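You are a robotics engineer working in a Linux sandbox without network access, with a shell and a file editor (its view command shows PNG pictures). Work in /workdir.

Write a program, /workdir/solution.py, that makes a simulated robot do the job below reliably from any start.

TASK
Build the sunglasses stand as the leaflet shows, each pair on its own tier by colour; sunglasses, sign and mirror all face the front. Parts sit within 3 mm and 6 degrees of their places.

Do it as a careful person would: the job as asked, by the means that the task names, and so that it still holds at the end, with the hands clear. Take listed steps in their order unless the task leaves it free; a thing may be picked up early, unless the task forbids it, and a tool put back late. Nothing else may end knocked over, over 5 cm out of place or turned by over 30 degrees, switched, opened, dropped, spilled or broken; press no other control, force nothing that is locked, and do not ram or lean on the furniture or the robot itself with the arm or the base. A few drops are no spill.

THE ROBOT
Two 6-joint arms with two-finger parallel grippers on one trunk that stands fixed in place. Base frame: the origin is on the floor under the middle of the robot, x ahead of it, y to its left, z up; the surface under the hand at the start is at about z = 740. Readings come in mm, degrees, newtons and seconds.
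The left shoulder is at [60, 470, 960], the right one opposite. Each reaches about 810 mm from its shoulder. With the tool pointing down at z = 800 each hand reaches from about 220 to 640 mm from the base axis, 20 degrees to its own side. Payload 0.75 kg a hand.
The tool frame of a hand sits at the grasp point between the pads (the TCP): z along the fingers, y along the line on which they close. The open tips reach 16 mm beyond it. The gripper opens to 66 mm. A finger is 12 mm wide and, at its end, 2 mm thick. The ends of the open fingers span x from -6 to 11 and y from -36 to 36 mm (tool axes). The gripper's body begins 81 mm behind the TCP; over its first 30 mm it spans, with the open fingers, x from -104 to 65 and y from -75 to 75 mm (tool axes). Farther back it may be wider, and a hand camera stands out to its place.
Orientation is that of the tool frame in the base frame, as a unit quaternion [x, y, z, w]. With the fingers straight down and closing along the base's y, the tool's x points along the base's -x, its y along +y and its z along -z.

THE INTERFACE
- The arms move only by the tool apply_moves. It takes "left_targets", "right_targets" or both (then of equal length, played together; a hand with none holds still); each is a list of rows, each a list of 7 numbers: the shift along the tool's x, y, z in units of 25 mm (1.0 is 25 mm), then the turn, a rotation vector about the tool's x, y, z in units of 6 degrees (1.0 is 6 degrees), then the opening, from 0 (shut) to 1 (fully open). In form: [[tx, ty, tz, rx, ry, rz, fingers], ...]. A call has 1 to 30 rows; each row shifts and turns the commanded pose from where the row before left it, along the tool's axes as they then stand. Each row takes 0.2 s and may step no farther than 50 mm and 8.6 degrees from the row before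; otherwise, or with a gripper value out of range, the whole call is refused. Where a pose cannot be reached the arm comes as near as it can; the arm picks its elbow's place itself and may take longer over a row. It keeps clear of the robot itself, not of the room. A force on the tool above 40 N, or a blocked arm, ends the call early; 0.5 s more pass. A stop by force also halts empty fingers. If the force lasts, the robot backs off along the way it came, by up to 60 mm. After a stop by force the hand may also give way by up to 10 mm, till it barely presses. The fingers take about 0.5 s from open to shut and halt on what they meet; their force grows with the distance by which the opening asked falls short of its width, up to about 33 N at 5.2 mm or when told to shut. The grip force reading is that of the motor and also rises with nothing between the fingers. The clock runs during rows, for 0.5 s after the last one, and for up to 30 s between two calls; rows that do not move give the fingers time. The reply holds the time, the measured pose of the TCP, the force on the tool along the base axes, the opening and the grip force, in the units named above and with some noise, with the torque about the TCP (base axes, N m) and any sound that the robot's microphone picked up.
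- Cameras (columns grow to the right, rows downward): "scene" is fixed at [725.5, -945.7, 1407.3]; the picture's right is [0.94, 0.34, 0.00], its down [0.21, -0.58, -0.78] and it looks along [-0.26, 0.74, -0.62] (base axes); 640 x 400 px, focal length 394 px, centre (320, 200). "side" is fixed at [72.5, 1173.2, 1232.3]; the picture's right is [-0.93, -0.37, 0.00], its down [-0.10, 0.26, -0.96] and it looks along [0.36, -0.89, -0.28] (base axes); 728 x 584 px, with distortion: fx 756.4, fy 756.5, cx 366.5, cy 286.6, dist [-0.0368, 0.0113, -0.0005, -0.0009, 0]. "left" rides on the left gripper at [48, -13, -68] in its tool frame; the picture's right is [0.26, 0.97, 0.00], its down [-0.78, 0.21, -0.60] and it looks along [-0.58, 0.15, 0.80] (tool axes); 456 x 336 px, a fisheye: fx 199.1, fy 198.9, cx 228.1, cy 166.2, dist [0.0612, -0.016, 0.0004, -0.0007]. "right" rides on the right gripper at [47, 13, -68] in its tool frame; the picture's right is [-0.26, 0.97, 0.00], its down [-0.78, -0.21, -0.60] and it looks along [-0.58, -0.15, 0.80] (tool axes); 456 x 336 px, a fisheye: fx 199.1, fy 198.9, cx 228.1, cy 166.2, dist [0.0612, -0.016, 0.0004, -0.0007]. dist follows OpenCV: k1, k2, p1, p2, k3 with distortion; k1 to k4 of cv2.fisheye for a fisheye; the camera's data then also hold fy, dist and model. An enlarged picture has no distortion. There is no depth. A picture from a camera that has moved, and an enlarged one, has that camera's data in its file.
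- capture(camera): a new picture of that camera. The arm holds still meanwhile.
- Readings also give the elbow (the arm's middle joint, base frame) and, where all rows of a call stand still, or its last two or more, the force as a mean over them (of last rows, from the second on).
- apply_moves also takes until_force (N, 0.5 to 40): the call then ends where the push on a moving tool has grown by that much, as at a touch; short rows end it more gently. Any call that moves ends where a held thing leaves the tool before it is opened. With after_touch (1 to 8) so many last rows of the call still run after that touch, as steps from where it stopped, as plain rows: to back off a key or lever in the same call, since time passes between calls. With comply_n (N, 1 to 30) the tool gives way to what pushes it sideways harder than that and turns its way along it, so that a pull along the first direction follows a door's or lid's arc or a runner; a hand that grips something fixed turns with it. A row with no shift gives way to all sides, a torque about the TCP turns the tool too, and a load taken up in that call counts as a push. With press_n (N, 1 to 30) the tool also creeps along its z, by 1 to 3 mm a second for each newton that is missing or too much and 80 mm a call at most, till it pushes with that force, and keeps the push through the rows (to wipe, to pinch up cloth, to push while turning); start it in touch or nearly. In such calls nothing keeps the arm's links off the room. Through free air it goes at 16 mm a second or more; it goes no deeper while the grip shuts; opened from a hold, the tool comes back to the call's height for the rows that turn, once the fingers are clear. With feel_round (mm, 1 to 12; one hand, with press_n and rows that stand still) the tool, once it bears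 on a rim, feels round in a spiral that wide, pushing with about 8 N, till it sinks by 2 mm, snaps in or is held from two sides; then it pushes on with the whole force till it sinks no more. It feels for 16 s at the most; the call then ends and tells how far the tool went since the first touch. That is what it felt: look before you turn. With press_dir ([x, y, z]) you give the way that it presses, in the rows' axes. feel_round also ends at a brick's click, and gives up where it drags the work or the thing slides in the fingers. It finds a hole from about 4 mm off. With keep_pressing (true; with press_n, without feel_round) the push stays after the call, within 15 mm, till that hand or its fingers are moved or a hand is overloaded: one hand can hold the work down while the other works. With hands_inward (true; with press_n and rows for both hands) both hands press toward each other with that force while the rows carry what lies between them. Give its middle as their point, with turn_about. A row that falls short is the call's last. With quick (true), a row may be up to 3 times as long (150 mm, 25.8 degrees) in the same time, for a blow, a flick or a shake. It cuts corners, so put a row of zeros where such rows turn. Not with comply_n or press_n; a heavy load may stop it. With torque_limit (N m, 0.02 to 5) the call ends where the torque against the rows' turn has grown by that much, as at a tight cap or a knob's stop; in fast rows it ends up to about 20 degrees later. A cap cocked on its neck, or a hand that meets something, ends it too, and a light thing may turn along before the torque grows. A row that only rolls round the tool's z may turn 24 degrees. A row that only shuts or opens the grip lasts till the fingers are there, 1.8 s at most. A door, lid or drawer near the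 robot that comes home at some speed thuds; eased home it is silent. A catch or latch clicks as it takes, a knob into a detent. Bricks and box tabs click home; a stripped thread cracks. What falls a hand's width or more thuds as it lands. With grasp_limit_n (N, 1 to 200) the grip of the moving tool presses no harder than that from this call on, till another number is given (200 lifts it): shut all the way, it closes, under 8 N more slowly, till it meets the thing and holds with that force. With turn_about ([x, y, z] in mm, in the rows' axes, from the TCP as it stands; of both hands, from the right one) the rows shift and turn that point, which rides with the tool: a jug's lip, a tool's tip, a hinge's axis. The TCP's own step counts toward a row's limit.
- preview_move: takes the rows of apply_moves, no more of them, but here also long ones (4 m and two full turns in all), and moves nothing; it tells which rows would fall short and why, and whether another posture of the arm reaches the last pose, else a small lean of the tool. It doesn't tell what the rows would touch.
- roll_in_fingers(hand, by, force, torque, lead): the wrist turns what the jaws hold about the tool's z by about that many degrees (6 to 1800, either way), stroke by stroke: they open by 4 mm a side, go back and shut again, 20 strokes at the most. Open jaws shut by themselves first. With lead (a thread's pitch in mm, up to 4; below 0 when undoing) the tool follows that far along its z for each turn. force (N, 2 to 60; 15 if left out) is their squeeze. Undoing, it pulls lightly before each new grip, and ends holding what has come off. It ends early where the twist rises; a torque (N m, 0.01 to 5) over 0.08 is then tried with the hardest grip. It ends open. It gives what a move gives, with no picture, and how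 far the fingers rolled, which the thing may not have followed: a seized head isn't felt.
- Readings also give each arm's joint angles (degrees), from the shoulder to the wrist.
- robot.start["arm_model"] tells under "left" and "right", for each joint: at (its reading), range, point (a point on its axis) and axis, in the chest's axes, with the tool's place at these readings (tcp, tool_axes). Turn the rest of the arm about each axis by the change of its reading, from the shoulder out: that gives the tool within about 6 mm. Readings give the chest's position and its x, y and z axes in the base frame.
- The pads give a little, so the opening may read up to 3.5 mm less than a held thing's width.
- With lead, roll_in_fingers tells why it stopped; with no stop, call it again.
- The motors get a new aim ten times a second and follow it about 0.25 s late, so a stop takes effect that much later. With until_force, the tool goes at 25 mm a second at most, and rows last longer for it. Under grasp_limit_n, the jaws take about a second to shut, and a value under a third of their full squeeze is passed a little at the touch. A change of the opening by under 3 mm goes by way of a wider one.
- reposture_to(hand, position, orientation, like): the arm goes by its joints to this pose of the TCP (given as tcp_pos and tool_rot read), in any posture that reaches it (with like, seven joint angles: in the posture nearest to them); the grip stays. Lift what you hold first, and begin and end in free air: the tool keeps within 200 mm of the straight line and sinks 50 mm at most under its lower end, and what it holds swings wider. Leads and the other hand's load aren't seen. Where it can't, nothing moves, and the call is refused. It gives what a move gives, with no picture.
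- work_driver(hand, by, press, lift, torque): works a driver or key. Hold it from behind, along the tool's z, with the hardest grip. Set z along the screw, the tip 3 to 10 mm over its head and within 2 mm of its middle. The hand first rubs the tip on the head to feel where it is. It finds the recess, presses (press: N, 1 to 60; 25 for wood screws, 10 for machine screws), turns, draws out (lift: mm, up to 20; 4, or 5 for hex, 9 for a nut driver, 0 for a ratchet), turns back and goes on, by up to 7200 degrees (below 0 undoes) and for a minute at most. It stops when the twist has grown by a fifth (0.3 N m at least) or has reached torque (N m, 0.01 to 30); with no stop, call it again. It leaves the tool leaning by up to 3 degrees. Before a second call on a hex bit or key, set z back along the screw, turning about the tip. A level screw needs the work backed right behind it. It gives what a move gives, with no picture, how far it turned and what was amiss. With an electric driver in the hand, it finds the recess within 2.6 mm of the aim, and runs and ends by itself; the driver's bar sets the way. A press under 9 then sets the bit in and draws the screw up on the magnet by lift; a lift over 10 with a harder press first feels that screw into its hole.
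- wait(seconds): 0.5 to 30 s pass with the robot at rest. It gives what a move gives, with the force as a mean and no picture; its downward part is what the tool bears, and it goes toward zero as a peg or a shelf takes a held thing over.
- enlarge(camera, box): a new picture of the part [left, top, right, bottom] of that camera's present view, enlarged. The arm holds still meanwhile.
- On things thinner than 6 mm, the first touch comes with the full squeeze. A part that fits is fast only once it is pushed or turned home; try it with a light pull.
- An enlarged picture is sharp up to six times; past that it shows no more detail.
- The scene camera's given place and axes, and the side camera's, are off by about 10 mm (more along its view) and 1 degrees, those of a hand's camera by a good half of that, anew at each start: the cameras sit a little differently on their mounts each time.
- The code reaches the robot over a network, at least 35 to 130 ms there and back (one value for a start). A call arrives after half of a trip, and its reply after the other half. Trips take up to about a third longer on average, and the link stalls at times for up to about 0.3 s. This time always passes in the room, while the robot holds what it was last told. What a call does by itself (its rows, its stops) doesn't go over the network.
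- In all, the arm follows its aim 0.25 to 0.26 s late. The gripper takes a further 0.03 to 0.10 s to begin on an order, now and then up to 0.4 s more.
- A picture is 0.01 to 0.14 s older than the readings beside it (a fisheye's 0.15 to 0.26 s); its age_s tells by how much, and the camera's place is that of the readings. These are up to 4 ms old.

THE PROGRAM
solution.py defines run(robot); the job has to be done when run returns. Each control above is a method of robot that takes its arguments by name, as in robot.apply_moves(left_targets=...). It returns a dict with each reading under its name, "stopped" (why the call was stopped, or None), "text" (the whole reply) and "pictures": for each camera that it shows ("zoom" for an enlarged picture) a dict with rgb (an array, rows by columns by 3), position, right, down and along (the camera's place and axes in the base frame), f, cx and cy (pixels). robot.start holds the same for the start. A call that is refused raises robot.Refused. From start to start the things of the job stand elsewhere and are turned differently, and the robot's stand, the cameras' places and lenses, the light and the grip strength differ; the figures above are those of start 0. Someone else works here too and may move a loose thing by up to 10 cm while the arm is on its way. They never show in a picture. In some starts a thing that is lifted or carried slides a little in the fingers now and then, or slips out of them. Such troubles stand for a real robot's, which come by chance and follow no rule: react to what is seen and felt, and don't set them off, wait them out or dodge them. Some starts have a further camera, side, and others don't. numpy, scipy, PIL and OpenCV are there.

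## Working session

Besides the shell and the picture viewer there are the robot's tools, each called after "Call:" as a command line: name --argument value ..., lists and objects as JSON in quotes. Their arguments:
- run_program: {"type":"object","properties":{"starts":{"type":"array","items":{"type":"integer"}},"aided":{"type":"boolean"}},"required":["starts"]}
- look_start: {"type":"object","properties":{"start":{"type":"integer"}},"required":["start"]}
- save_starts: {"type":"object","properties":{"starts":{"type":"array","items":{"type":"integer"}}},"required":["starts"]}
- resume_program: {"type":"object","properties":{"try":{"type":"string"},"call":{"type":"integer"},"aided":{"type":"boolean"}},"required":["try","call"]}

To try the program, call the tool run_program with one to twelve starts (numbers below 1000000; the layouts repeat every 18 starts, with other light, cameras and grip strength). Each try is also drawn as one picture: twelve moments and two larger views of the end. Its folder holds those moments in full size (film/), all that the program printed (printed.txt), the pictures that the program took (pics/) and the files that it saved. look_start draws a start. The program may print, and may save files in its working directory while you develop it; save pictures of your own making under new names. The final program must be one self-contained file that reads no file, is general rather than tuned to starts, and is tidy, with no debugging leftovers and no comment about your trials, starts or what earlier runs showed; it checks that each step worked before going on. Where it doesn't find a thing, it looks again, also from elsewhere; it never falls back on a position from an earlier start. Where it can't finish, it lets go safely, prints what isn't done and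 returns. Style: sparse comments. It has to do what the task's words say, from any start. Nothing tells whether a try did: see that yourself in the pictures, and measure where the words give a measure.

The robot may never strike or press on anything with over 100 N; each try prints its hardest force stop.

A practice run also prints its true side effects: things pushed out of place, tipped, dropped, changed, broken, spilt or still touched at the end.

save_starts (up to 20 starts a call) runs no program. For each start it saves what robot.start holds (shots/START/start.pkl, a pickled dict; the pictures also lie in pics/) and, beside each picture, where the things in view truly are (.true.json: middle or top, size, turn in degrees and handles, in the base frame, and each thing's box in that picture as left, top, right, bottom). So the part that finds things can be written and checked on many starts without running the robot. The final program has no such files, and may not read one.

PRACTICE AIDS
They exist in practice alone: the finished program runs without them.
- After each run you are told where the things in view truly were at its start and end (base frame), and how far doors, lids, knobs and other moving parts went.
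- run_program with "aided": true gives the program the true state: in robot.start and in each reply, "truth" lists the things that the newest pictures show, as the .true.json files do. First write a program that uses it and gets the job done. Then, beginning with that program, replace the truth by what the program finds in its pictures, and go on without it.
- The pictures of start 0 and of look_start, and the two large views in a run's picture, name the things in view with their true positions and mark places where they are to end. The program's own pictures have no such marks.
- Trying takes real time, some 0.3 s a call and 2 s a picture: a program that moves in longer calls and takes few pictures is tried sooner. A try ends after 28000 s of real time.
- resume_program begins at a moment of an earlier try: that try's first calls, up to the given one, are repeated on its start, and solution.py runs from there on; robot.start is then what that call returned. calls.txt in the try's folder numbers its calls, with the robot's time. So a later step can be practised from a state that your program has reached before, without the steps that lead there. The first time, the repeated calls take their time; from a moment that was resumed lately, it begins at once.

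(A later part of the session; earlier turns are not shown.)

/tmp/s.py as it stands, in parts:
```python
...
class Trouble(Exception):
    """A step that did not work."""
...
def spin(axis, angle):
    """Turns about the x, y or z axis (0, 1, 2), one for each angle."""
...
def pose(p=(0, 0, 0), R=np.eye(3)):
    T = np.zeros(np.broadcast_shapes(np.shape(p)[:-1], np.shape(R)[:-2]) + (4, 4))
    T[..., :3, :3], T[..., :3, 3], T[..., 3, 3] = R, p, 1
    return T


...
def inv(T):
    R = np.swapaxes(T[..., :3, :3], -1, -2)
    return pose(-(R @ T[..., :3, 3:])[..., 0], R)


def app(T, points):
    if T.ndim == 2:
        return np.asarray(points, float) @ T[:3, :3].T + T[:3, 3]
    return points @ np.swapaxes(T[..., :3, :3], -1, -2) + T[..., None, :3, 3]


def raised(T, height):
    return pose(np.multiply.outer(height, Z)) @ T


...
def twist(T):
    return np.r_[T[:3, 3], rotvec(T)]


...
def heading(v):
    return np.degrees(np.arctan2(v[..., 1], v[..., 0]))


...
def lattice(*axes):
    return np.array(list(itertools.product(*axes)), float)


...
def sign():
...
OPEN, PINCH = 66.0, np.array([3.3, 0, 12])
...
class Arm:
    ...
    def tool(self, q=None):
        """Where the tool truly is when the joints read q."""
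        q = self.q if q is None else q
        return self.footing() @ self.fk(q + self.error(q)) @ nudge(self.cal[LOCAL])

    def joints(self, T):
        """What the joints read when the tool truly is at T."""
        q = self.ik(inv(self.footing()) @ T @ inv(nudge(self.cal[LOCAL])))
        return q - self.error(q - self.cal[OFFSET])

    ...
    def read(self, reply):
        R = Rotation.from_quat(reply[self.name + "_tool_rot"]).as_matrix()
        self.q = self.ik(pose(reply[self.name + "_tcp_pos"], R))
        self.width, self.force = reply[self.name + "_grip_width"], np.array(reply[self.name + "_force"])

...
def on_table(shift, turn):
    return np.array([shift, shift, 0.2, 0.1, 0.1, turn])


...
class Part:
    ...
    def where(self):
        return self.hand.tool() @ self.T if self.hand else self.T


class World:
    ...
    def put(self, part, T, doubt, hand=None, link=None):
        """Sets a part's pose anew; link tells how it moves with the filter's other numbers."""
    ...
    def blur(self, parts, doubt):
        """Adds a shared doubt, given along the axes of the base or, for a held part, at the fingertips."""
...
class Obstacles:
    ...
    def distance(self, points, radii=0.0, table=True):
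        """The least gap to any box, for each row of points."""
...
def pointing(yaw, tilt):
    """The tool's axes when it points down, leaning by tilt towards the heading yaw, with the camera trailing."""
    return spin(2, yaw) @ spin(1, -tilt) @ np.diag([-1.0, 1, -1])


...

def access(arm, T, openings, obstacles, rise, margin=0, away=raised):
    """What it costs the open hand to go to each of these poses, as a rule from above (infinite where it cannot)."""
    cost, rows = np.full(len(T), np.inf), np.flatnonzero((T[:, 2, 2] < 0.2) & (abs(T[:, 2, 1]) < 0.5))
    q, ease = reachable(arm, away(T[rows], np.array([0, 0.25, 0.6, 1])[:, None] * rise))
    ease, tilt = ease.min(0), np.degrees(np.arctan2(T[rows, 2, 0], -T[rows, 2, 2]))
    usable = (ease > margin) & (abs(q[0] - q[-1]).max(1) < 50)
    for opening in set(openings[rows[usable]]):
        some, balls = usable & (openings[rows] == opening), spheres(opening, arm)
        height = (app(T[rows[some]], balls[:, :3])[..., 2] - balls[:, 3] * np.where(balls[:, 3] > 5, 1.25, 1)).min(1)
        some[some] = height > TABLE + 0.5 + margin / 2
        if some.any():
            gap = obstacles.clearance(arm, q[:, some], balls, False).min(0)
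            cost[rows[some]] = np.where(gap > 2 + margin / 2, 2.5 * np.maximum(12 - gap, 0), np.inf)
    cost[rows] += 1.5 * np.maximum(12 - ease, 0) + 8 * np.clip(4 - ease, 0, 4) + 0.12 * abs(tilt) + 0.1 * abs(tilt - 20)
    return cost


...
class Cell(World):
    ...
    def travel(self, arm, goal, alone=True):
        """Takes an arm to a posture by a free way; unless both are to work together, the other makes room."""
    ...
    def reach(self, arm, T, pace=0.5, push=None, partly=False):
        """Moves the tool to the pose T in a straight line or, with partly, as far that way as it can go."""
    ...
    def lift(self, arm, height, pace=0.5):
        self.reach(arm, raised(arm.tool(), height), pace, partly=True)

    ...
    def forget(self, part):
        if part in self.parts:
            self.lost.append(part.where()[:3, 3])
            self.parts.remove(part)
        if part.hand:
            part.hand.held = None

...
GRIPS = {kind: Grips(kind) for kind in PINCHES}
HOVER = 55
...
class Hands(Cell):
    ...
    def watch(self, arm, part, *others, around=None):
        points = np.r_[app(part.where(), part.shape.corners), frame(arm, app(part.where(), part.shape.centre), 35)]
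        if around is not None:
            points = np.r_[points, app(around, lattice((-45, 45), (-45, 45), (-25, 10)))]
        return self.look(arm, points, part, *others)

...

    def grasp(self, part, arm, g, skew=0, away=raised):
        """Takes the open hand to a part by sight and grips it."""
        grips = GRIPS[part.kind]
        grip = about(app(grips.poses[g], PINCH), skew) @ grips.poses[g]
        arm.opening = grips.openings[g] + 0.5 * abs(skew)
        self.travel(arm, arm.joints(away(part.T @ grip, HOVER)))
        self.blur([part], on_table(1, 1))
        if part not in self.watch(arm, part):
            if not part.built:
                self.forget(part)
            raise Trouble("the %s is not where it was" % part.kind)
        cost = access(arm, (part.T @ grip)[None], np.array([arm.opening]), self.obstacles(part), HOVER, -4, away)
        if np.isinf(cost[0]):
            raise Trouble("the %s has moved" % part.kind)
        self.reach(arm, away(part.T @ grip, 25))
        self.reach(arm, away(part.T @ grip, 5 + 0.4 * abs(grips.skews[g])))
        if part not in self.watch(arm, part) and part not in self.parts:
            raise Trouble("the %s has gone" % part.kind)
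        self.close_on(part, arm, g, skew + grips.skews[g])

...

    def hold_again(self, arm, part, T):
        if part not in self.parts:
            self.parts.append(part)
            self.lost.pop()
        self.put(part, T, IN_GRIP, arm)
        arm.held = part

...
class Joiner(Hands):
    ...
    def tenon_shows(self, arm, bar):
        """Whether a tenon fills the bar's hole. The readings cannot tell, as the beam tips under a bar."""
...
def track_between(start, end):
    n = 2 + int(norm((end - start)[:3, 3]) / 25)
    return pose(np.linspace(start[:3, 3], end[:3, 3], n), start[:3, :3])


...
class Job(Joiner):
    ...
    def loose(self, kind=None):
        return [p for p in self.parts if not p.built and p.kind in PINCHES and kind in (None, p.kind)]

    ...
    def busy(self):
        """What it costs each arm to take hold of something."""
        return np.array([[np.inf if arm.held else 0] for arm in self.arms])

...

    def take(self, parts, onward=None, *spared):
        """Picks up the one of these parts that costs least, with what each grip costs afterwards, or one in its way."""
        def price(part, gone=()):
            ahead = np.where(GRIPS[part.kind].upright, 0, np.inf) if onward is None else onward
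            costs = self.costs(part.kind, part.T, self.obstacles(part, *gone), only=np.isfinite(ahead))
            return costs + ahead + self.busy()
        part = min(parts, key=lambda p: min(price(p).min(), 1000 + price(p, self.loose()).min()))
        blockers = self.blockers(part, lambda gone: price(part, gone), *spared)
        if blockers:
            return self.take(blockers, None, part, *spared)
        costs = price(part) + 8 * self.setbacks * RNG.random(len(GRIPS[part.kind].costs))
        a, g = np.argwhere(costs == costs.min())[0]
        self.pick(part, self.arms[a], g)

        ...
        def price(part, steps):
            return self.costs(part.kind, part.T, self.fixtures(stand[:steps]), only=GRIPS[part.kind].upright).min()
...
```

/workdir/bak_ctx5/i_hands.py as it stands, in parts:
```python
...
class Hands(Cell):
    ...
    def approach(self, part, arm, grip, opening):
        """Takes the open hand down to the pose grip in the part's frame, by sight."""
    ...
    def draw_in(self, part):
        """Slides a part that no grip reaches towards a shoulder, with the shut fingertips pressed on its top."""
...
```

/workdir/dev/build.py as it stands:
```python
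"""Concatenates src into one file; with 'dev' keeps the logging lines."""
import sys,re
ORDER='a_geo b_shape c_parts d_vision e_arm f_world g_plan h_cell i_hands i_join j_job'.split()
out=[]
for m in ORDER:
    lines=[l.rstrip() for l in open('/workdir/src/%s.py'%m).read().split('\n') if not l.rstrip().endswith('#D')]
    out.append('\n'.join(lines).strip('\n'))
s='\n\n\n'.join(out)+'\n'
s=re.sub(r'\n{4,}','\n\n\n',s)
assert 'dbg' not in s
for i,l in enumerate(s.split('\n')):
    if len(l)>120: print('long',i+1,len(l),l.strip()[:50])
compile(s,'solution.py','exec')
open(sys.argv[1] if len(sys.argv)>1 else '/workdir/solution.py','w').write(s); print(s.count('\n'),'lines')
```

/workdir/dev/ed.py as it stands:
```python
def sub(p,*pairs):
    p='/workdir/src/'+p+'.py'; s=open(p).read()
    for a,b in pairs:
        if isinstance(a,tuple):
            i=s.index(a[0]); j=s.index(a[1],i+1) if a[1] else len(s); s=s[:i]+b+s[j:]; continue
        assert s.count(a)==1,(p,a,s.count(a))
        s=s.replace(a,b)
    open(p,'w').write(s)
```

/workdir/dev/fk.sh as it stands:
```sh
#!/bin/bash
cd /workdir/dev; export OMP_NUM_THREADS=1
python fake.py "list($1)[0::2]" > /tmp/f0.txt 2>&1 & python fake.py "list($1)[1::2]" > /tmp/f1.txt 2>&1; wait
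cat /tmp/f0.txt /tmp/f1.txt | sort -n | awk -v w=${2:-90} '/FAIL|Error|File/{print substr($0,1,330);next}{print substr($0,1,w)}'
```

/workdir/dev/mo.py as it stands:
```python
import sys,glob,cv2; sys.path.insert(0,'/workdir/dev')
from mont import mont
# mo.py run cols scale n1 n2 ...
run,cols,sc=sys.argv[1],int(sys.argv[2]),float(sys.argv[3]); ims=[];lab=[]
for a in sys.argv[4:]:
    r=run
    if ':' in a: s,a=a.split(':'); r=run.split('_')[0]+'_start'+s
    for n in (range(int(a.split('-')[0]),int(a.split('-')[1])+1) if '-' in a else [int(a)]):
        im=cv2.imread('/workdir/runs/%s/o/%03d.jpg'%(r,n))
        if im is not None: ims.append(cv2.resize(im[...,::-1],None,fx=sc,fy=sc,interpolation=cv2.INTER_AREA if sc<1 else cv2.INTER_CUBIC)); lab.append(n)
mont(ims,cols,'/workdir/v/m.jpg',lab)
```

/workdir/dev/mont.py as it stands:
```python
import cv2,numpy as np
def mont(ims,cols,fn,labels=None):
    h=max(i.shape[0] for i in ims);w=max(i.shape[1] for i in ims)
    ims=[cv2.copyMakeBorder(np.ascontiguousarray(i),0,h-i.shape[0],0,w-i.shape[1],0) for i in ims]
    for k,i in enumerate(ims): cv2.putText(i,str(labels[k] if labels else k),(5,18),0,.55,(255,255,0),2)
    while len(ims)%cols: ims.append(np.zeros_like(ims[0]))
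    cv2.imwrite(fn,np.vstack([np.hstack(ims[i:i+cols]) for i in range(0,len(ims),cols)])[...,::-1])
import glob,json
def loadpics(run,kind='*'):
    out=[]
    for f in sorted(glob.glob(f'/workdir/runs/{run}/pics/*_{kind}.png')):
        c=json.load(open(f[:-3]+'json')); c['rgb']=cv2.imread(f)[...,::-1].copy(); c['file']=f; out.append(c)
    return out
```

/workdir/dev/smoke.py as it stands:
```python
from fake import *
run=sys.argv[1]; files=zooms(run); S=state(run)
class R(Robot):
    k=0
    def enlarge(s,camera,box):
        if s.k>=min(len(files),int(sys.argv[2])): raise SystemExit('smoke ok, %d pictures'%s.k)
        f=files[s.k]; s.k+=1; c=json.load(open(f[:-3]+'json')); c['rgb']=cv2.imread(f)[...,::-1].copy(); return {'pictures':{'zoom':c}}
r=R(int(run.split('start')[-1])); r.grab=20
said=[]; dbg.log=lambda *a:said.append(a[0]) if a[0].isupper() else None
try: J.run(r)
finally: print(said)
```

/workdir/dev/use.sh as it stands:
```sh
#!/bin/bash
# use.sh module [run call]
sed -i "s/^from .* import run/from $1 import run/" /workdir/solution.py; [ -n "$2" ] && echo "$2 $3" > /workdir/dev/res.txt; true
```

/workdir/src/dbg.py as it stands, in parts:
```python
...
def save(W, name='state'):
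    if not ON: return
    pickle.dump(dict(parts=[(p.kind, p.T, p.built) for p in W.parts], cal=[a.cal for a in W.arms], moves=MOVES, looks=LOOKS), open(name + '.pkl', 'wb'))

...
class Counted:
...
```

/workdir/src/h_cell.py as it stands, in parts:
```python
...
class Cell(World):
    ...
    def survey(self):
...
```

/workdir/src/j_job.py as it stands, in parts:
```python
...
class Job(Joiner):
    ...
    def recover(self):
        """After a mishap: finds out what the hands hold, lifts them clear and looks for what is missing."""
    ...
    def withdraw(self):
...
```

```bash
cd /workdir; grep -n -E "pink" runs/035_start213/log.txt | cut -c1-200 | grep -n -E "GRASP|PARK|forget|found|IDENT" ; sed -n 476,505p runs/035_start213/log.txt | cut -c1-200; python dev/mo.py 035_start213 3 0.8 130 131 132 133 134 135 136 137 138
```

```text
1:7:  28   found post[547. 101.] 0.64 teal[335.  68.] 0.69 post[426.  67.] 0.54 post[484. -50.] 0.54 pink[493.  66.] 0.65
12:66: 186 GRASP pink sunglasses left 45 [486.8  64.6 740.1] tilt 9.0 skew 0 at [ 0.  0. 31.]
16:73: 196 PARK pink sunglasses [398.6 175.7] 35 -2.0 327.0
30:474: 786 GRASP pink sunglasses left 15 [398.9 175.7 739.8] tilt -0.0 skew 0 at [ 0.  0. 31.]
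32:476: 791   forget pink sunglasses [398.9 175.7 739.8]
33:477: 791   found pink[429. 197.] 0.53
35:479: 792   forget pink sunglasses [398.9 175.7 739.8]
40:484: 801 IDENTIFY pink sunglasses [0.  0.  0.  4.3 0.  4.3 0.  0. ] 4 [0.0, 0.0, 0.0, 0.42, 0.0, 0.4, 0.0, 0.0] [ -0.1   0.1  -1.  788.2]
42:486: 802 GRASP pink sunglasses left 137 [429.9 185.3 789.1] tilt 3.0 skew 0 at [-69.5  70.   34. ]
44:488: 804   forget pink sunglasses [429.9 185.3 789.1]
46:491: 806   found pink[428. 192.] 0.57
51:496: 814 IDENTIFY pink sunglasses [0.  0.  0.  5.6 0.  4.1 0.  0. ] 4 [0.0, 0.0, 0.0, 0.49, 0.0, 0.39, 0.0, 0.0] [  0.    0.    1.  745.4]
53:498: 815 GRASP pink sunglasses left 15 [427.4 192.9 740. ] tilt 0.0 skew 0 at [ 0.  0. 31.]
 791   forget pink sunglasses [398.9 175.7 739.8]
 791   found pink[429. 197.] 0.53
 791   tried pink[429. 198.][0.53 0.45 0.68] pink[431. 193.][0.57 0.21 0.75] pink[429. 192.][0.53 0.25 0.75]
 792   forget pink sunglasses [398.9 175.7 739.8]
 792 TROUBLE the pink sunglasses is not where it was 
 796 L131 l !pink[0.13 0.02 0.75 n500 s2.8]
 799 L132 l !pink[0.09 0.03 0.08 n500 s1.3]
 801 L133 l pink[0.39 0.35 0.97 n500 s0.0]
 801 IDENTIFY pink sunglasses [0.  0.  0.  4.3 0.  4.3 0.  0. ] 4 [0.0, 0.0, 0.0, 0.42, 0.0, 0.4, 0.0, 0.0] [ -0.1   0.1  -1.  788.2]
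 802 CHECKPOINT 530 pink sunglasses
 802 GRASP pink sunglasses left 137 [429.9 185.3 789.1] tilt 3.0 skew 0 at [-69.5  70.   34. ]
 804 L134 l !pink[0.36 0.25 0.90 n395 s3.4] !holder[0.19 0.14 0.88 n88 s1.1] !mirror[0.00 0.10 0.69 n37 s0.0]
 804   forget pink sunglasses [429.9 185.3 789.1]
 804 TROUBLE the pink sunglasses is not where it was 
 806 L135 l holder[0.43 0.18 0.56 n180 s2.0] mirror[0.51 0.40 0.89 n225 s5.5] post[0.49 0.44 0.79 n76 s3.3] tbar[0.49 0.48 0.88 n194 s1.4] !beam[0.00 0.00 0.00 n0 s0.0] plinth[0.58 0.50 0.96 n180 s1.4
 806   found pink[428. 192.] 0.57
 806   tried pink[428. 192.][0.57 0.51 0.84] pink[424. 190.][0.54 0.31 0.75]
 809 L136 l pink[0.62 0.57 0.87 n500 s2.4]
 812 L137 l pink[0.57 0.51 0.90 n500 s2.9]
 814 L138 l pink[0.67 0.59 0.90 n500 s3.0]
 814 IDENTIFY pink sunglasses [0.  0.  0.  5.6 0.  4.1 0.  0. ] 4 [0.0, 0.0, 0.0, 0.49, 0.0, 0.39, 0.0, 0.0] [  0.    0.    1.  745.4]
 815 CHECKPOINT 540 pink sunglasses
 815 GRASP pink sunglasses left 15 [427.4 192.9 740. ] tilt 0.0 skew 0 at [ 0.  0. 31.]
 818 L139 l pink[0.40 0.22 0.69 n500 s2.3] !holder[0.18 0.25 0.74 n27 s1.2]
 820 L140 l pink[0.43 0.19 0.84 n418 s3.8] !holder[0.13 0.28 0.35 n20 s0.4]
 821   at grip [-0.8 -0.2 -0. ]
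 822   width 5.0 6.0
 824 L141 l pink[0.43 0.31 0.90 n243 s1.5] !holder[0.00 0.00 0.00 n0 s0.0] !mirror[0.00 0.00 0.00 n0 s0.0]
 824   held [-0.4  0.2  1.2 -0.6 -0.5  0.8]
 830 L142 l pink[0.62 0.50 0.95 n244 s2.0] gbar[0.64 0.57 0.87 n346 s1.3] beam[0.46 0.46 0.91 n240 s1.1] post[0.56 0.53 0.77 n131 s0.3] !gbar[0.00 0.00 0.00 n0 s0.0] teal[0.49 0.22 0.72 n387 s1.2] tba
```

View /workdir/v/m.jpg

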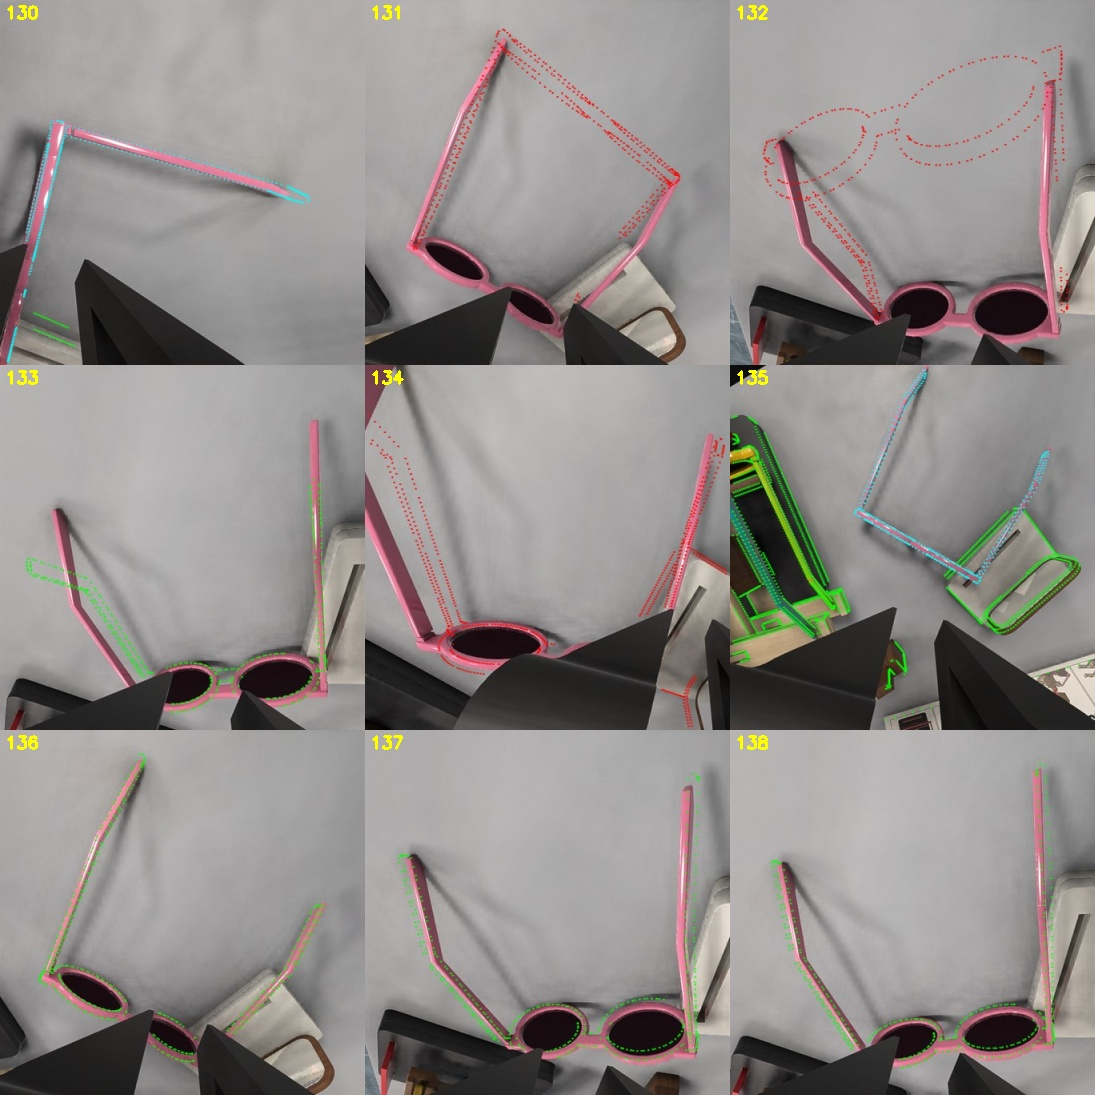

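```bash
cd /workdir; grep -n "def raised" -A12 src/a_geo.py; grep -n "^PINCH\|^OPEN\|^GIVE\|^FRICTION\|^DRAG" src/*.py; grep -n "def lattice" -A4 src/a_geo.py; sed -n '/^class Fake/,/^def make/p' dev/fake.py | head -80; grep -n "^class\|^def" dev/fake.py
```

```text
66:def raised(T, height):
67-    return pose(np.multiply.outer(height, Z)) @ T
68-
69-
70-def behind(T, distance):
71-    return T @ pose(np.multiply.outer(distance, -Z))
72-
73-
74-def nudge(x):
75-    return pose(x[:3], rot(x[3:]))
76-
77-
78-def twist(T):
src/e_arm.py:10:FRICTION, DRAG = np.array([0.12, 0.15, 0.3, 0.1, 0.15, 0.12]), np.array([0, 0.085, 0, 0, 0, 0])
src/e_arm.py:11:GIVE = np.array([0.16, 0.16, 0.145, 0.5, 0.5, 0.5])
src/e_arm.py:12:OPEN, PINCH = 66.0, np.array([3.3, 0, 12])
src/g_plan.py:136:PINCHES = {  # where the pads meet the part, the axis along which they close, the width there, and a cost
96:def lattice(*axes):
97-    return np.array(list(itertools.product(*axes)), float)
98-
99-
100-def about(point, turn):
class Fake(J.Job):
    def look(s,arm,points,*first): arm.robot.t+=1.5; return list(first)
    def find_missing(s): pass
    def close_on(s,part,arm,g,*a):
        arm.robot.grab=J.GRIPS[part.kind].widths[g]-1; s.n+=1; G=J.GRIPS[part.kind].poses[g]; part.score=.6; s.note.append('%s%s%d%s'%(dbg.short(part.kind)[:2],arm.name[0].upper(),round(np.degrees(np.arctan2(G[2,0],-G[2,2]))),'s'*int(J.GRIPS[part.kind].skews[g]!=0))); return super().close_on(part,arm,g,*a)
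    def set_down(s,*a): s.note[-1]='('+s.note[-1]+')'; return super().set_down(*a)
    def hand_over(s,*a): s.note.append('PASS'); return super().hand_over(*a)
    def tenon_shows(s,*a): return True
    def recover(s): s.note.append('!'); super().recover()
    def survey(s): s.mark_bounds()
EXTRA=pickle.load(open('/workdir/dev/extra.pkl','rb')) if os.path.exists('/workdir/dev/extra.pkl') else {}
POOL=None
def make(st):
5:class Robot(Stub):
12:class Fake(J.Job):
24:def make(st):
```

```bash
cd /workdir/dev; PYTHONPATH=. python - <<'EOF'
from ed import sub
sub('g_plan',('''def access(arm,''','''MORTISES = {"beam": 24, "temple bar": 10, "grooved bar": 12}  # the height of the hole in the middle of the top


def hooks(kind):
    """Tool poses, in a part's frame, at which a corner of the shut fingertips is at its mortise."""
    turn, tilt = lattice(range(0, 360, 15), (-54, -45, -36, 36, 45, 54)).T
    return pose(MORTISES[kind] * Z, pointing(turn, tilt)) @ pose(-PINCH - 4 * Z - 4.8 * np.outer(np.sign(tilt), X))


def access(arm,'''))
sub('i_hands',('''    def grasp(self, part, arm, g, skew=0, away=raised):
''','''    def approach(self, part, arm, T):
        """Takes the hand to a pose over a part and makes sure that the part is there."""
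        self.travel(arm, arm.joints(T))
        self.blur([part], on_table(1, 1))
        if part not in self.watch(arm, part):
            if not part.built:
                self.forget(part)
            raise Trouble("the %s is not where it was" % part.kind)

    def grasp(self, part, arm, g, skew=0, away=raised):
'''),('''        self.travel(arm, arm.joints(away(part.T @ grip, HOVER)))
        self.blur([part], on_table(1, 1))
        if part not in self.watch(arm, part):
            if not part.built:
                self.forget(part)
            raise Trouble("the %s is not where it was" % part.kind)
''','''        self.approach(part, arm, away(part.T @ grip, HOVER))
'''),('''    def hold_again(self''','''    def pull(self, part, arm, hook, shift):
        """Dips the shut fingertips into a part's mortise and draws it over the table."""
        dbg.log("PULL", part.kind, arm.name, part.T[:3, 3], shift, (part.T @ hook)[:3, 2].round(2).tolist())  #D
        arm.opening = 0
        self.approach(part, arm, raised(part.T @ hook, HOVER))
        self.reach(arm, raised(part.T @ hook, 12))
        self.watch(arm, part)
        start = part.T
        for height in (3, 1):
            self.reach(arm, raised(start @ hook, height), 0.3)
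        for way in (0, shift):
            self.reach(arm, pose(way - 7 * Z) @ start @ hook, 0.15, 0)
            dbg.log("  pull", twist(inv(start) @ arm.tool() @ inv(hook)), arm.force)  #D
        went = (arm.tool() - start @ hook)[:3, 3] * [1, 1, 0]
        self.put(part, pose(went) @ start, on_table(6, 8))
        self.lift(arm, HOVER)
        self.approach(part, arm, arm.tool())
        dbg.log("  pulled", (part.T - start)[:3, 3], twist(inv(start) @ part.T)[5])  #D
        if norm((part.T - start)[:3, 3]) < 20:
            raise Trouble("the %s has not come nearer" % part.kind)

    def hold_again(self'''))
sub('j_job',('''        def price(part, gone=()):
            ahead = np.where(GRIPS[part.kind].upright, 0, np.inf) if onward is None else onward
            costs = self.costs(part.kind, part.T, self.obstacles(part, *gone), only=np.isfinite(ahead))
            return costs + ahead + self.busy()
        part = min(parts, key=lambda p: min(price(p).min(), 1000 + price(p, self.loose()).min()))
''','''        def price(part, gone=(), shift=(0, 0, 0)):
            ahead = np.where(GRIPS[part.kind].upright, 0, np.inf) if onward is None else onward
            costs = self.costs(part.kind, pose(shift) @ part.T, self.obstacles(part, *gone), only=np.isfinite(ahead))
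            return costs + ahead + self.busy()
        part = min(parts, key=lambda p: min(price(p).min(), 1000 + price(p, self.loose()).min()))
        if np.isinf(price(part, self.loose()).min()) and self.draw_in(part, lambda shift: price(part, (), shift).min()):
            return self.take(parts, onward, *spared)
'''),('''    def take(self, parts''','''    def draw_in(self, part, price):
        """Pulls a flat part that is too far out for any grip to where its price is fair; tells whether it did."""
        arm = min(self.arms, key=lambda arm: norm(arm.shoulder - part.T[:3, 3]))
        if part.kind not in MORTISES or part.T[2, 2] < 0.99 or arm.held:
            return False
        tools, obstacles, options = hooks(part.kind), self.obstacles(part), []
        for far, turn in lattice((45, 70, 95), (0, -30, 30)):
            shift = far * spin(2, heading(arm.shoulder - part.T[:3, 3]) + turn)[:, 0]
            track = track_between(part.T, pose(shift) @ part.T)
            costs = np.max([access(arm, T @ tools, np.zeros(len(tools)), obstacles, HOVER) for T in track], 0)
            room = obstacles.distance(app(track, part.shape.edges[::4, :3]), table=False).min()
            options.append((costs.min() + price(shift) + 0.2 * far + 5 * max(5 - room, 0), costs.argmin(), shift))
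        cost, i, shift = min(options, key=lambda option: option[0])
        if np.isfinite(cost):
            self.pull(part, arm, tools[i], shift)
        return np.isfinite(cost)

    def take(self, parts'''))
EOF
python - <<'EOF'
s=open('/workdir/dev/fake.py').read()
s=s.replace("    def tenon_shows(","    def pull(s,*a): s.note.append('PULL'); return super().pull(*a)\n    def tenon_shows(")
open('/workdir/dev/fake.py','w').write(s)
EOF
cd ..; python dev/build.py /tmp/s.py; dev/fk.sh "[106,119]" 400
```

```text
2479 lines
106 cpu 27 robot 1068 picks 23 [348.  10.]   (poL0) (teL0) plR0 siL-27 beR0 tbR18 gbR0 yeL9 poL0 beR9 tbR27 gbR9 teL-18 poL0 beR18 (tbR45s) tbR36 PULL gbR9 (piL0) piL54 poR27 caR45 miL54
119 cpu 27 robot 962 picks 21 [348. -50.]   plR9 siL0 beR0 tbR0 gbR9 yeL0 poL27 beR0 tbR9 (gbR36s) gbR0 teL9 poL27 beR0 tbR36 PULL (gbR27s) gbR0 piL18 poR54 caR27 miL54
```

```bash
cd /workdir; cat > dev/tp.py <<'EOF'
from j_job import *
def run(robot):
    robot=dbg.Counted(robot); job=Job(robot); job.survey()
    for kind in MORTISES:
        part=max(job.loose(kind),key=lambda p:norm(p.T[:3,3]-job.arms[0].shoulder))
        try: print(kind, part.T[:3,3], job.draw_in(part,lambda s:abs(norm(s)-70)), part.T[:3,3])
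        except Trouble as t: print(t); job.recover()
    job.withdraw(); dbg.save(job)
EOF
dev/use.sh tp; cat solution.py
```

```text
import os, sys
os.environ['OMP_NUM_THREADS']=os.environ['OPENBLAS_NUM_THREADS']='1'
sys.path[:0]=['/workdir/src','/workdir/dev']
from tp import run
```

Call:
run_program --starts '[6,14]'

```text
start 6: the program ran to its end; ended at 108 s after 75 calls; force stops 0; side effects: none; picture: runs/036_start6/film.png
truly, at the start (base frame, mm): stand plinth middle [466.0, -90.0, 777.0], turned -1.0 degrees; tier beam middle [411.0, -246.0, 752.0], turned -91.0 degrees; grooved bar middle [582.0, -186.0, 747.0], turned -89.0 degrees; temple bar middle [715.0, -421.0, 748.0], turned 10.0 degrees; show sunglasses middle [346.0, 261.0, 762.0], turned -113.0 degrees; stand post middle [605.0, 79.0, 786.0], turned -52.0 degrees; tier beam middle [726.0, -235.0, 752.0], turned 1.0 degrees; grooved bar middle [491.0, -472.0, 747.0], turned 106.0 degrees; temple bar middle [581.0, -475.0, 748.0], turned -82.0 degrees; show sunglasses middle [368.0, 54.0, 761.0], turned -80.0 degrees; stand post middle [334.0, -66.0, 786.0], turned -79.0 degrees; tier beam middle [349.0, -471.0, 752.0], turned -176.0 degrees; grooved bar middle [644.0, -300.0, 747.0], turned -96.0 degrees; temple bar middle [703.0, -526.0, 748.0], turned 26.0 degrees; show sunglasses middle [505.0, 133.0, 763.0], turned -124.0 degrees; stand post middle [325.0, -186.0, 786.0], turned 43.0 degrees
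truly, at the end (base frame, mm): stand plinth middle [466.0, -90.0, 777.0], turned -1.0 degrees; tier beam middle [411.0, -246.0, 752.0], turned -91.0 degrees; grooved bar middle [582.0, -186.0, 747.0], turned -89.0 degrees; temple bar middle [676.0, -405.0, 748.0], turned 13.0 degrees; show sunglasses middle [346.0, 261.0, 762.0], turned -113.0 degrees; stand post middle [605.0, 79.0, 786.0], turned -52.0 degrees; tier beam middle [683.0, -285.0, 752.0], turned 1.0 degrees; grooved bar middle [491.0, -472.0, 747.0], turned 106.0 degrees; temple bar middle [581.0, -475.0, 748.0], turned -82.0 degrees; show sunglasses middle [368.0, 54.0, 761.0], turned -80.0 degrees; stand post middle [334.0, -66.0, 786.0], turned -79.0 degrees; tier beam middle [349.0, -471.0, 752.0], turned -176.0 degrees; grooved bar middle [578.0, -319.0, 747.0], turned -97.0 degrees; temple bar middle [703.0, -526.0, 748.0], turned 26.0 degrees; show sunglasses middle [505.0, 133.0, 763.0], turned -124.0 degrees; stand post middle [325.0, -186.0, 786.0], turned 43.0 degrees
beam [ 737.5 -236.   739.9] True [ 695.7 -285.4  739.9]
temple bar [ 727.  -421.9  740. ] True [ 688.9 -405.7  740.1]
grooved bar [ 655.6 -300.6  740. ] True [ 590.3 -319.7  740. ]

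start 14: the program ran to its end; ended at 136 s after 89 calls; force stops 0; side effects: none; picture: runs/036_start14/film.png
truly, at the start (base frame, mm): stand plinth middle [432.0, -35.0, 777.0], turned -100.0 degrees; tier beam middle [347.0, -163.0, 752.0], turned -89.0 degrees; grooved bar middle [608.0, -142.0, 747.0], turned 155.0 degrees; temple bar middle [491.0, -351.0, 748.0], turned -96.0 degrees; show sunglasses middle [322.0, 400.0, 762.0], turned -104.0 degrees; stand post middle [289.0, 28.0, 786.0], turned 11.0 degrees; tier beam middle [389.0, -223.0, 752.0], turned -88.0 degrees; grooved bar middle [661.0, -223.0, 747.0], turned 178.0 degrees; temple bar middle [544.0, -389.0, 748.0], turned -93.0 degrees; show sunglasses middle [290.0, 219.0, 761.0], turned -115.0 degrees; stand post middle [397.0, 158.0, 786.0], turned -44.0 degrees; tier beam middle [321.0, -335.0, 752.0], turned -25.0 degrees; grooved bar middle [722.0, -433.0, 747.0], turned -105.0 degrees; temple bar middle [613.0, -386.0, 748.0], turned -99.0 degrees; show sunglasses middle [499.0, 191.0, 763.0], turned -114.0 degrees; stand post middle [602.0, -53.0, 786.0], turned -6.0 degrees
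truly, at the end (base frame, mm): stand plinth middle [432.0, -35.0, 777.0], turned -100.0 degrees; tier beam middle [292.0, -182.0, 752.0], turned -89.0 degrees; grooved bar middle [608.0, -142.0, 747.0], turned 155.0 degrees; temple bar middle [491.0, -351.0, 748.0], turned -96.0 degrees; show sunglasses middle [322.0, 400.0, 762.0], turned -104.0 degrees; stand post middle [289.0, 28.0, 786.0], turned 11.0 degrees; tier beam middle [389.0, -223.0, 752.0], turned -88.0 degrees; grooved bar middle [661.0, -223.0, 747.0], turned 178.0 degrees; temple bar middle [544.0, -389.0, 748.0], turned -93.0 degrees; show sunglasses middle [290.0, 219.0, 761.0], turned -115.0 degrees; stand post middle [397.0, 158.0, 786.0], turned -44.0 degrees; tier beam middle [321.0, -335.0, 752.0], turned -25.0 degrees; grooved bar middle [665.0, -470.0, 747.0], turned -106.0 degrees; temple bar middle [578.0, -412.0, 748.0], turned -98.0 degrees; show sunglasses middle [499.0, 191.0, 763.0], turned -114.0 degrees; stand post middle [602.0, -53.0, 786.0], turned -6.0 degrees
beam [ 348.2 -167.1  740. ] True [ 291.4 -186.8  740. ]
temple bar [ 611.4 -394.8  740. ] True [ 576.7 -420.4  740. ]
grooved bar [ 720.1 -443.2  740. ] True [ 662.9 -479.2  740. ]
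```

```bash
cd /workdir; for s in 6 14; do grep -A30 -m1 PULL runs/036_start$s/log.txt | cut -c1-170; done
```

```text
  43 PULL beam right [ 737.5 -236.   739.9] [-45.9 -52.9   0. ] [0.61, 0.36, -0.71]
  46 L15 r beam[0.46 0.33 0.97 n147 s0.7]
  48 L16 r beam[0.49 0.31 0.98 n266 s1.1]
  49   pull [-2.2 -0.8 -1.9 -0.2  0.3  0.2] [-8.5 -2.4  5.4]
  51   pull [43.1 48.9 -1.4 -0.4  0.4  0.1] [ 7.3  2.1 -2.3]
  53 L17 r beam[0.47 0.33 0.97 n143 s0.6] !gbar[0.00 0.00 0.00 n0 s0.0]
  53   pulled [-42.  -49.6  -0. ] 0.1307435675166784
  54 PULL temple bar right [ 727.  -421.9  740. ] [-40.5  19.6   0. ] [0.53, 0.25, -0.81]
  55 L18 r tbar[0.77 0.55 0.99 n150 s0.8] beam[0.38 0.33 0.86 n200 s1.0] gbar[0.45 0.45 0.92 n44 s0.3]
  57 L19 r tbar[0.77 0.57 0.99 n155 s1.0] beam[0.49 0.35 0.84 n201 s1.2] gbar[0.41 0.42 0.90 n59 s0.4]
  59   pull [-1.4 -1.1 -3.8  0.   0.3  0.1] [-8.3  0.4  6.6]
  60   pull [ 35.1 -23.6  -4.2   0.2   0.4   0.1] [8.7 0.4 0. ]
  62 L20 r tbar[0.78 0.55 0.99 n141 s0.3] gbar[0.54 0.50 0.98 n161 s0.7] beam[0.50 0.25 0.86 n220 s0.6]
  62   pulled [-38.8  16.2   0. ] 3.1119847434486685
  63 PULL grooved bar right [ 655.6 -300.6  740. ] [-67.3 -19.1   0. ] [0.34, 0.48, -0.81]
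  65 L21 r gbar[0.73 0.54 0.97 n79 s0.5] beam[0.68 0.52 0.91 n253 s1.3]
  66 L22 r gbar[0.67 0.60 0.98 n131 s0.4] beam[0.67 0.55 0.93 n244 s0.8]
  68   pull [ 1.3 -3.4 -1.2 -0.4 -0.2 -0.1] [-6.1 -1.3  6.7]
  70   pull [-24.6  61.3  -0.9  -0.8  -0.2  -0.2] [ 7.6  1.5 -0.8]
  73 L23 r gbar[0.68 0.54 0.97 n127 s0.6]
  73   pulled [-65.  -19.9   0. ] -1.2609521567203144
  59 PULL beam right [ 348.2 -167.1  740. ] [-67.1 -19.8   0. ] [-0.15, -0.57, -0.81]
  62 L20 r beam[0.59 0.46 0.98 n207 s1.0] beam[0.60 0.43 0.96 n375 s1.2]
  64 L21 r beam[0.54 0.41 0.98 n281 s1.2] beam[0.58 0.42 0.98 n366 s1.0]
  65   pull [-1.   0.6 -2.3  0.1  0.  -0.1] [-2.  0. 10.]
  67   pull [ 19.  -63.   -2.6   0.5   0.2  -0. ] [3.8 6.  0.5]
  70 L22 r beam[0.52 0.39 0.98 n169 s0.9] beam[0.54 0.43 0.92 n216 s1.0]
  70   pulled [-56.5 -19.4   0. ] -0.23521366392043103
  70 PULL temple bar right [ 611.4 -394.8  740. ] [-35.6 -27.6   0. ] [0.09, 0.58, -0.81]
  74 L23 r tbar[0.75 0.55 0.98 n136 s0.6] tbar[0.75 0.64 0.97 n183 s0.8]
  76 L24 r tbar[0.73 0.58 0.98 n146 s0.8] tbar[0.75 0.69 0.95 n221 s0.6]
  78   pull [-0.7  0.6 -5.   0.   0.1 -0. ] [-7.8  0.6  4.9]
  79   pull [ 30.7 -29.8  -4.5   0.2   0.5   0.1] [ 8.8 -1.8 -3.4]
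  81 L25 r tbar[0.79 0.55 0.98 n131 s0.3] tbar[0.75 0.61 0.93 n253 s0.8] tbar[0.73 0.65 0.94 n132 s0.7]
  81   pulled [-34.9 -25.7  -0. ] 0.3229488235119642
  82 PULL grooved bar right [ 720.1 -443.2  740. ] [-59.1 -37.4   0. ] [0.51, 0.29, -0.81]
  84 L26 r gbar[0.74 0.55 0.97 n96 s0.4]
  85 L27 r gbar[0.72 0.62 0.97 n169 s1.0]
  87   pull [ 0.4 -2.  -1.3 -0.2 -0.2 -0.4] [-7.1  0.1  6.5]
  88   pull [-49.9  43.4  -0.6  -0.7  -0.4  -0.3] [ 7.7 -1.1 -1.7]
  90 L28 r gbar[0.71 0.56 0.97 n96 s0.4]
  90   pulled [-57.1 -35.9   0. ] -0.6966151308295215
```

```bash
cd /workdir; dev/use.sh j_job; cd dev; OMP_NUM_THREADS=1 python smoke.py 030_start160 25 2>&1 | tail -1; cp -r ../src /tmp/src_frozen; (OMP_NUM_THREADS=1 nice -n 19 python fake.py "list(range(122,150))" > /tmp/bg1.txt 2>&1 &)
```

```text
smoke ok, 25 pictures
```

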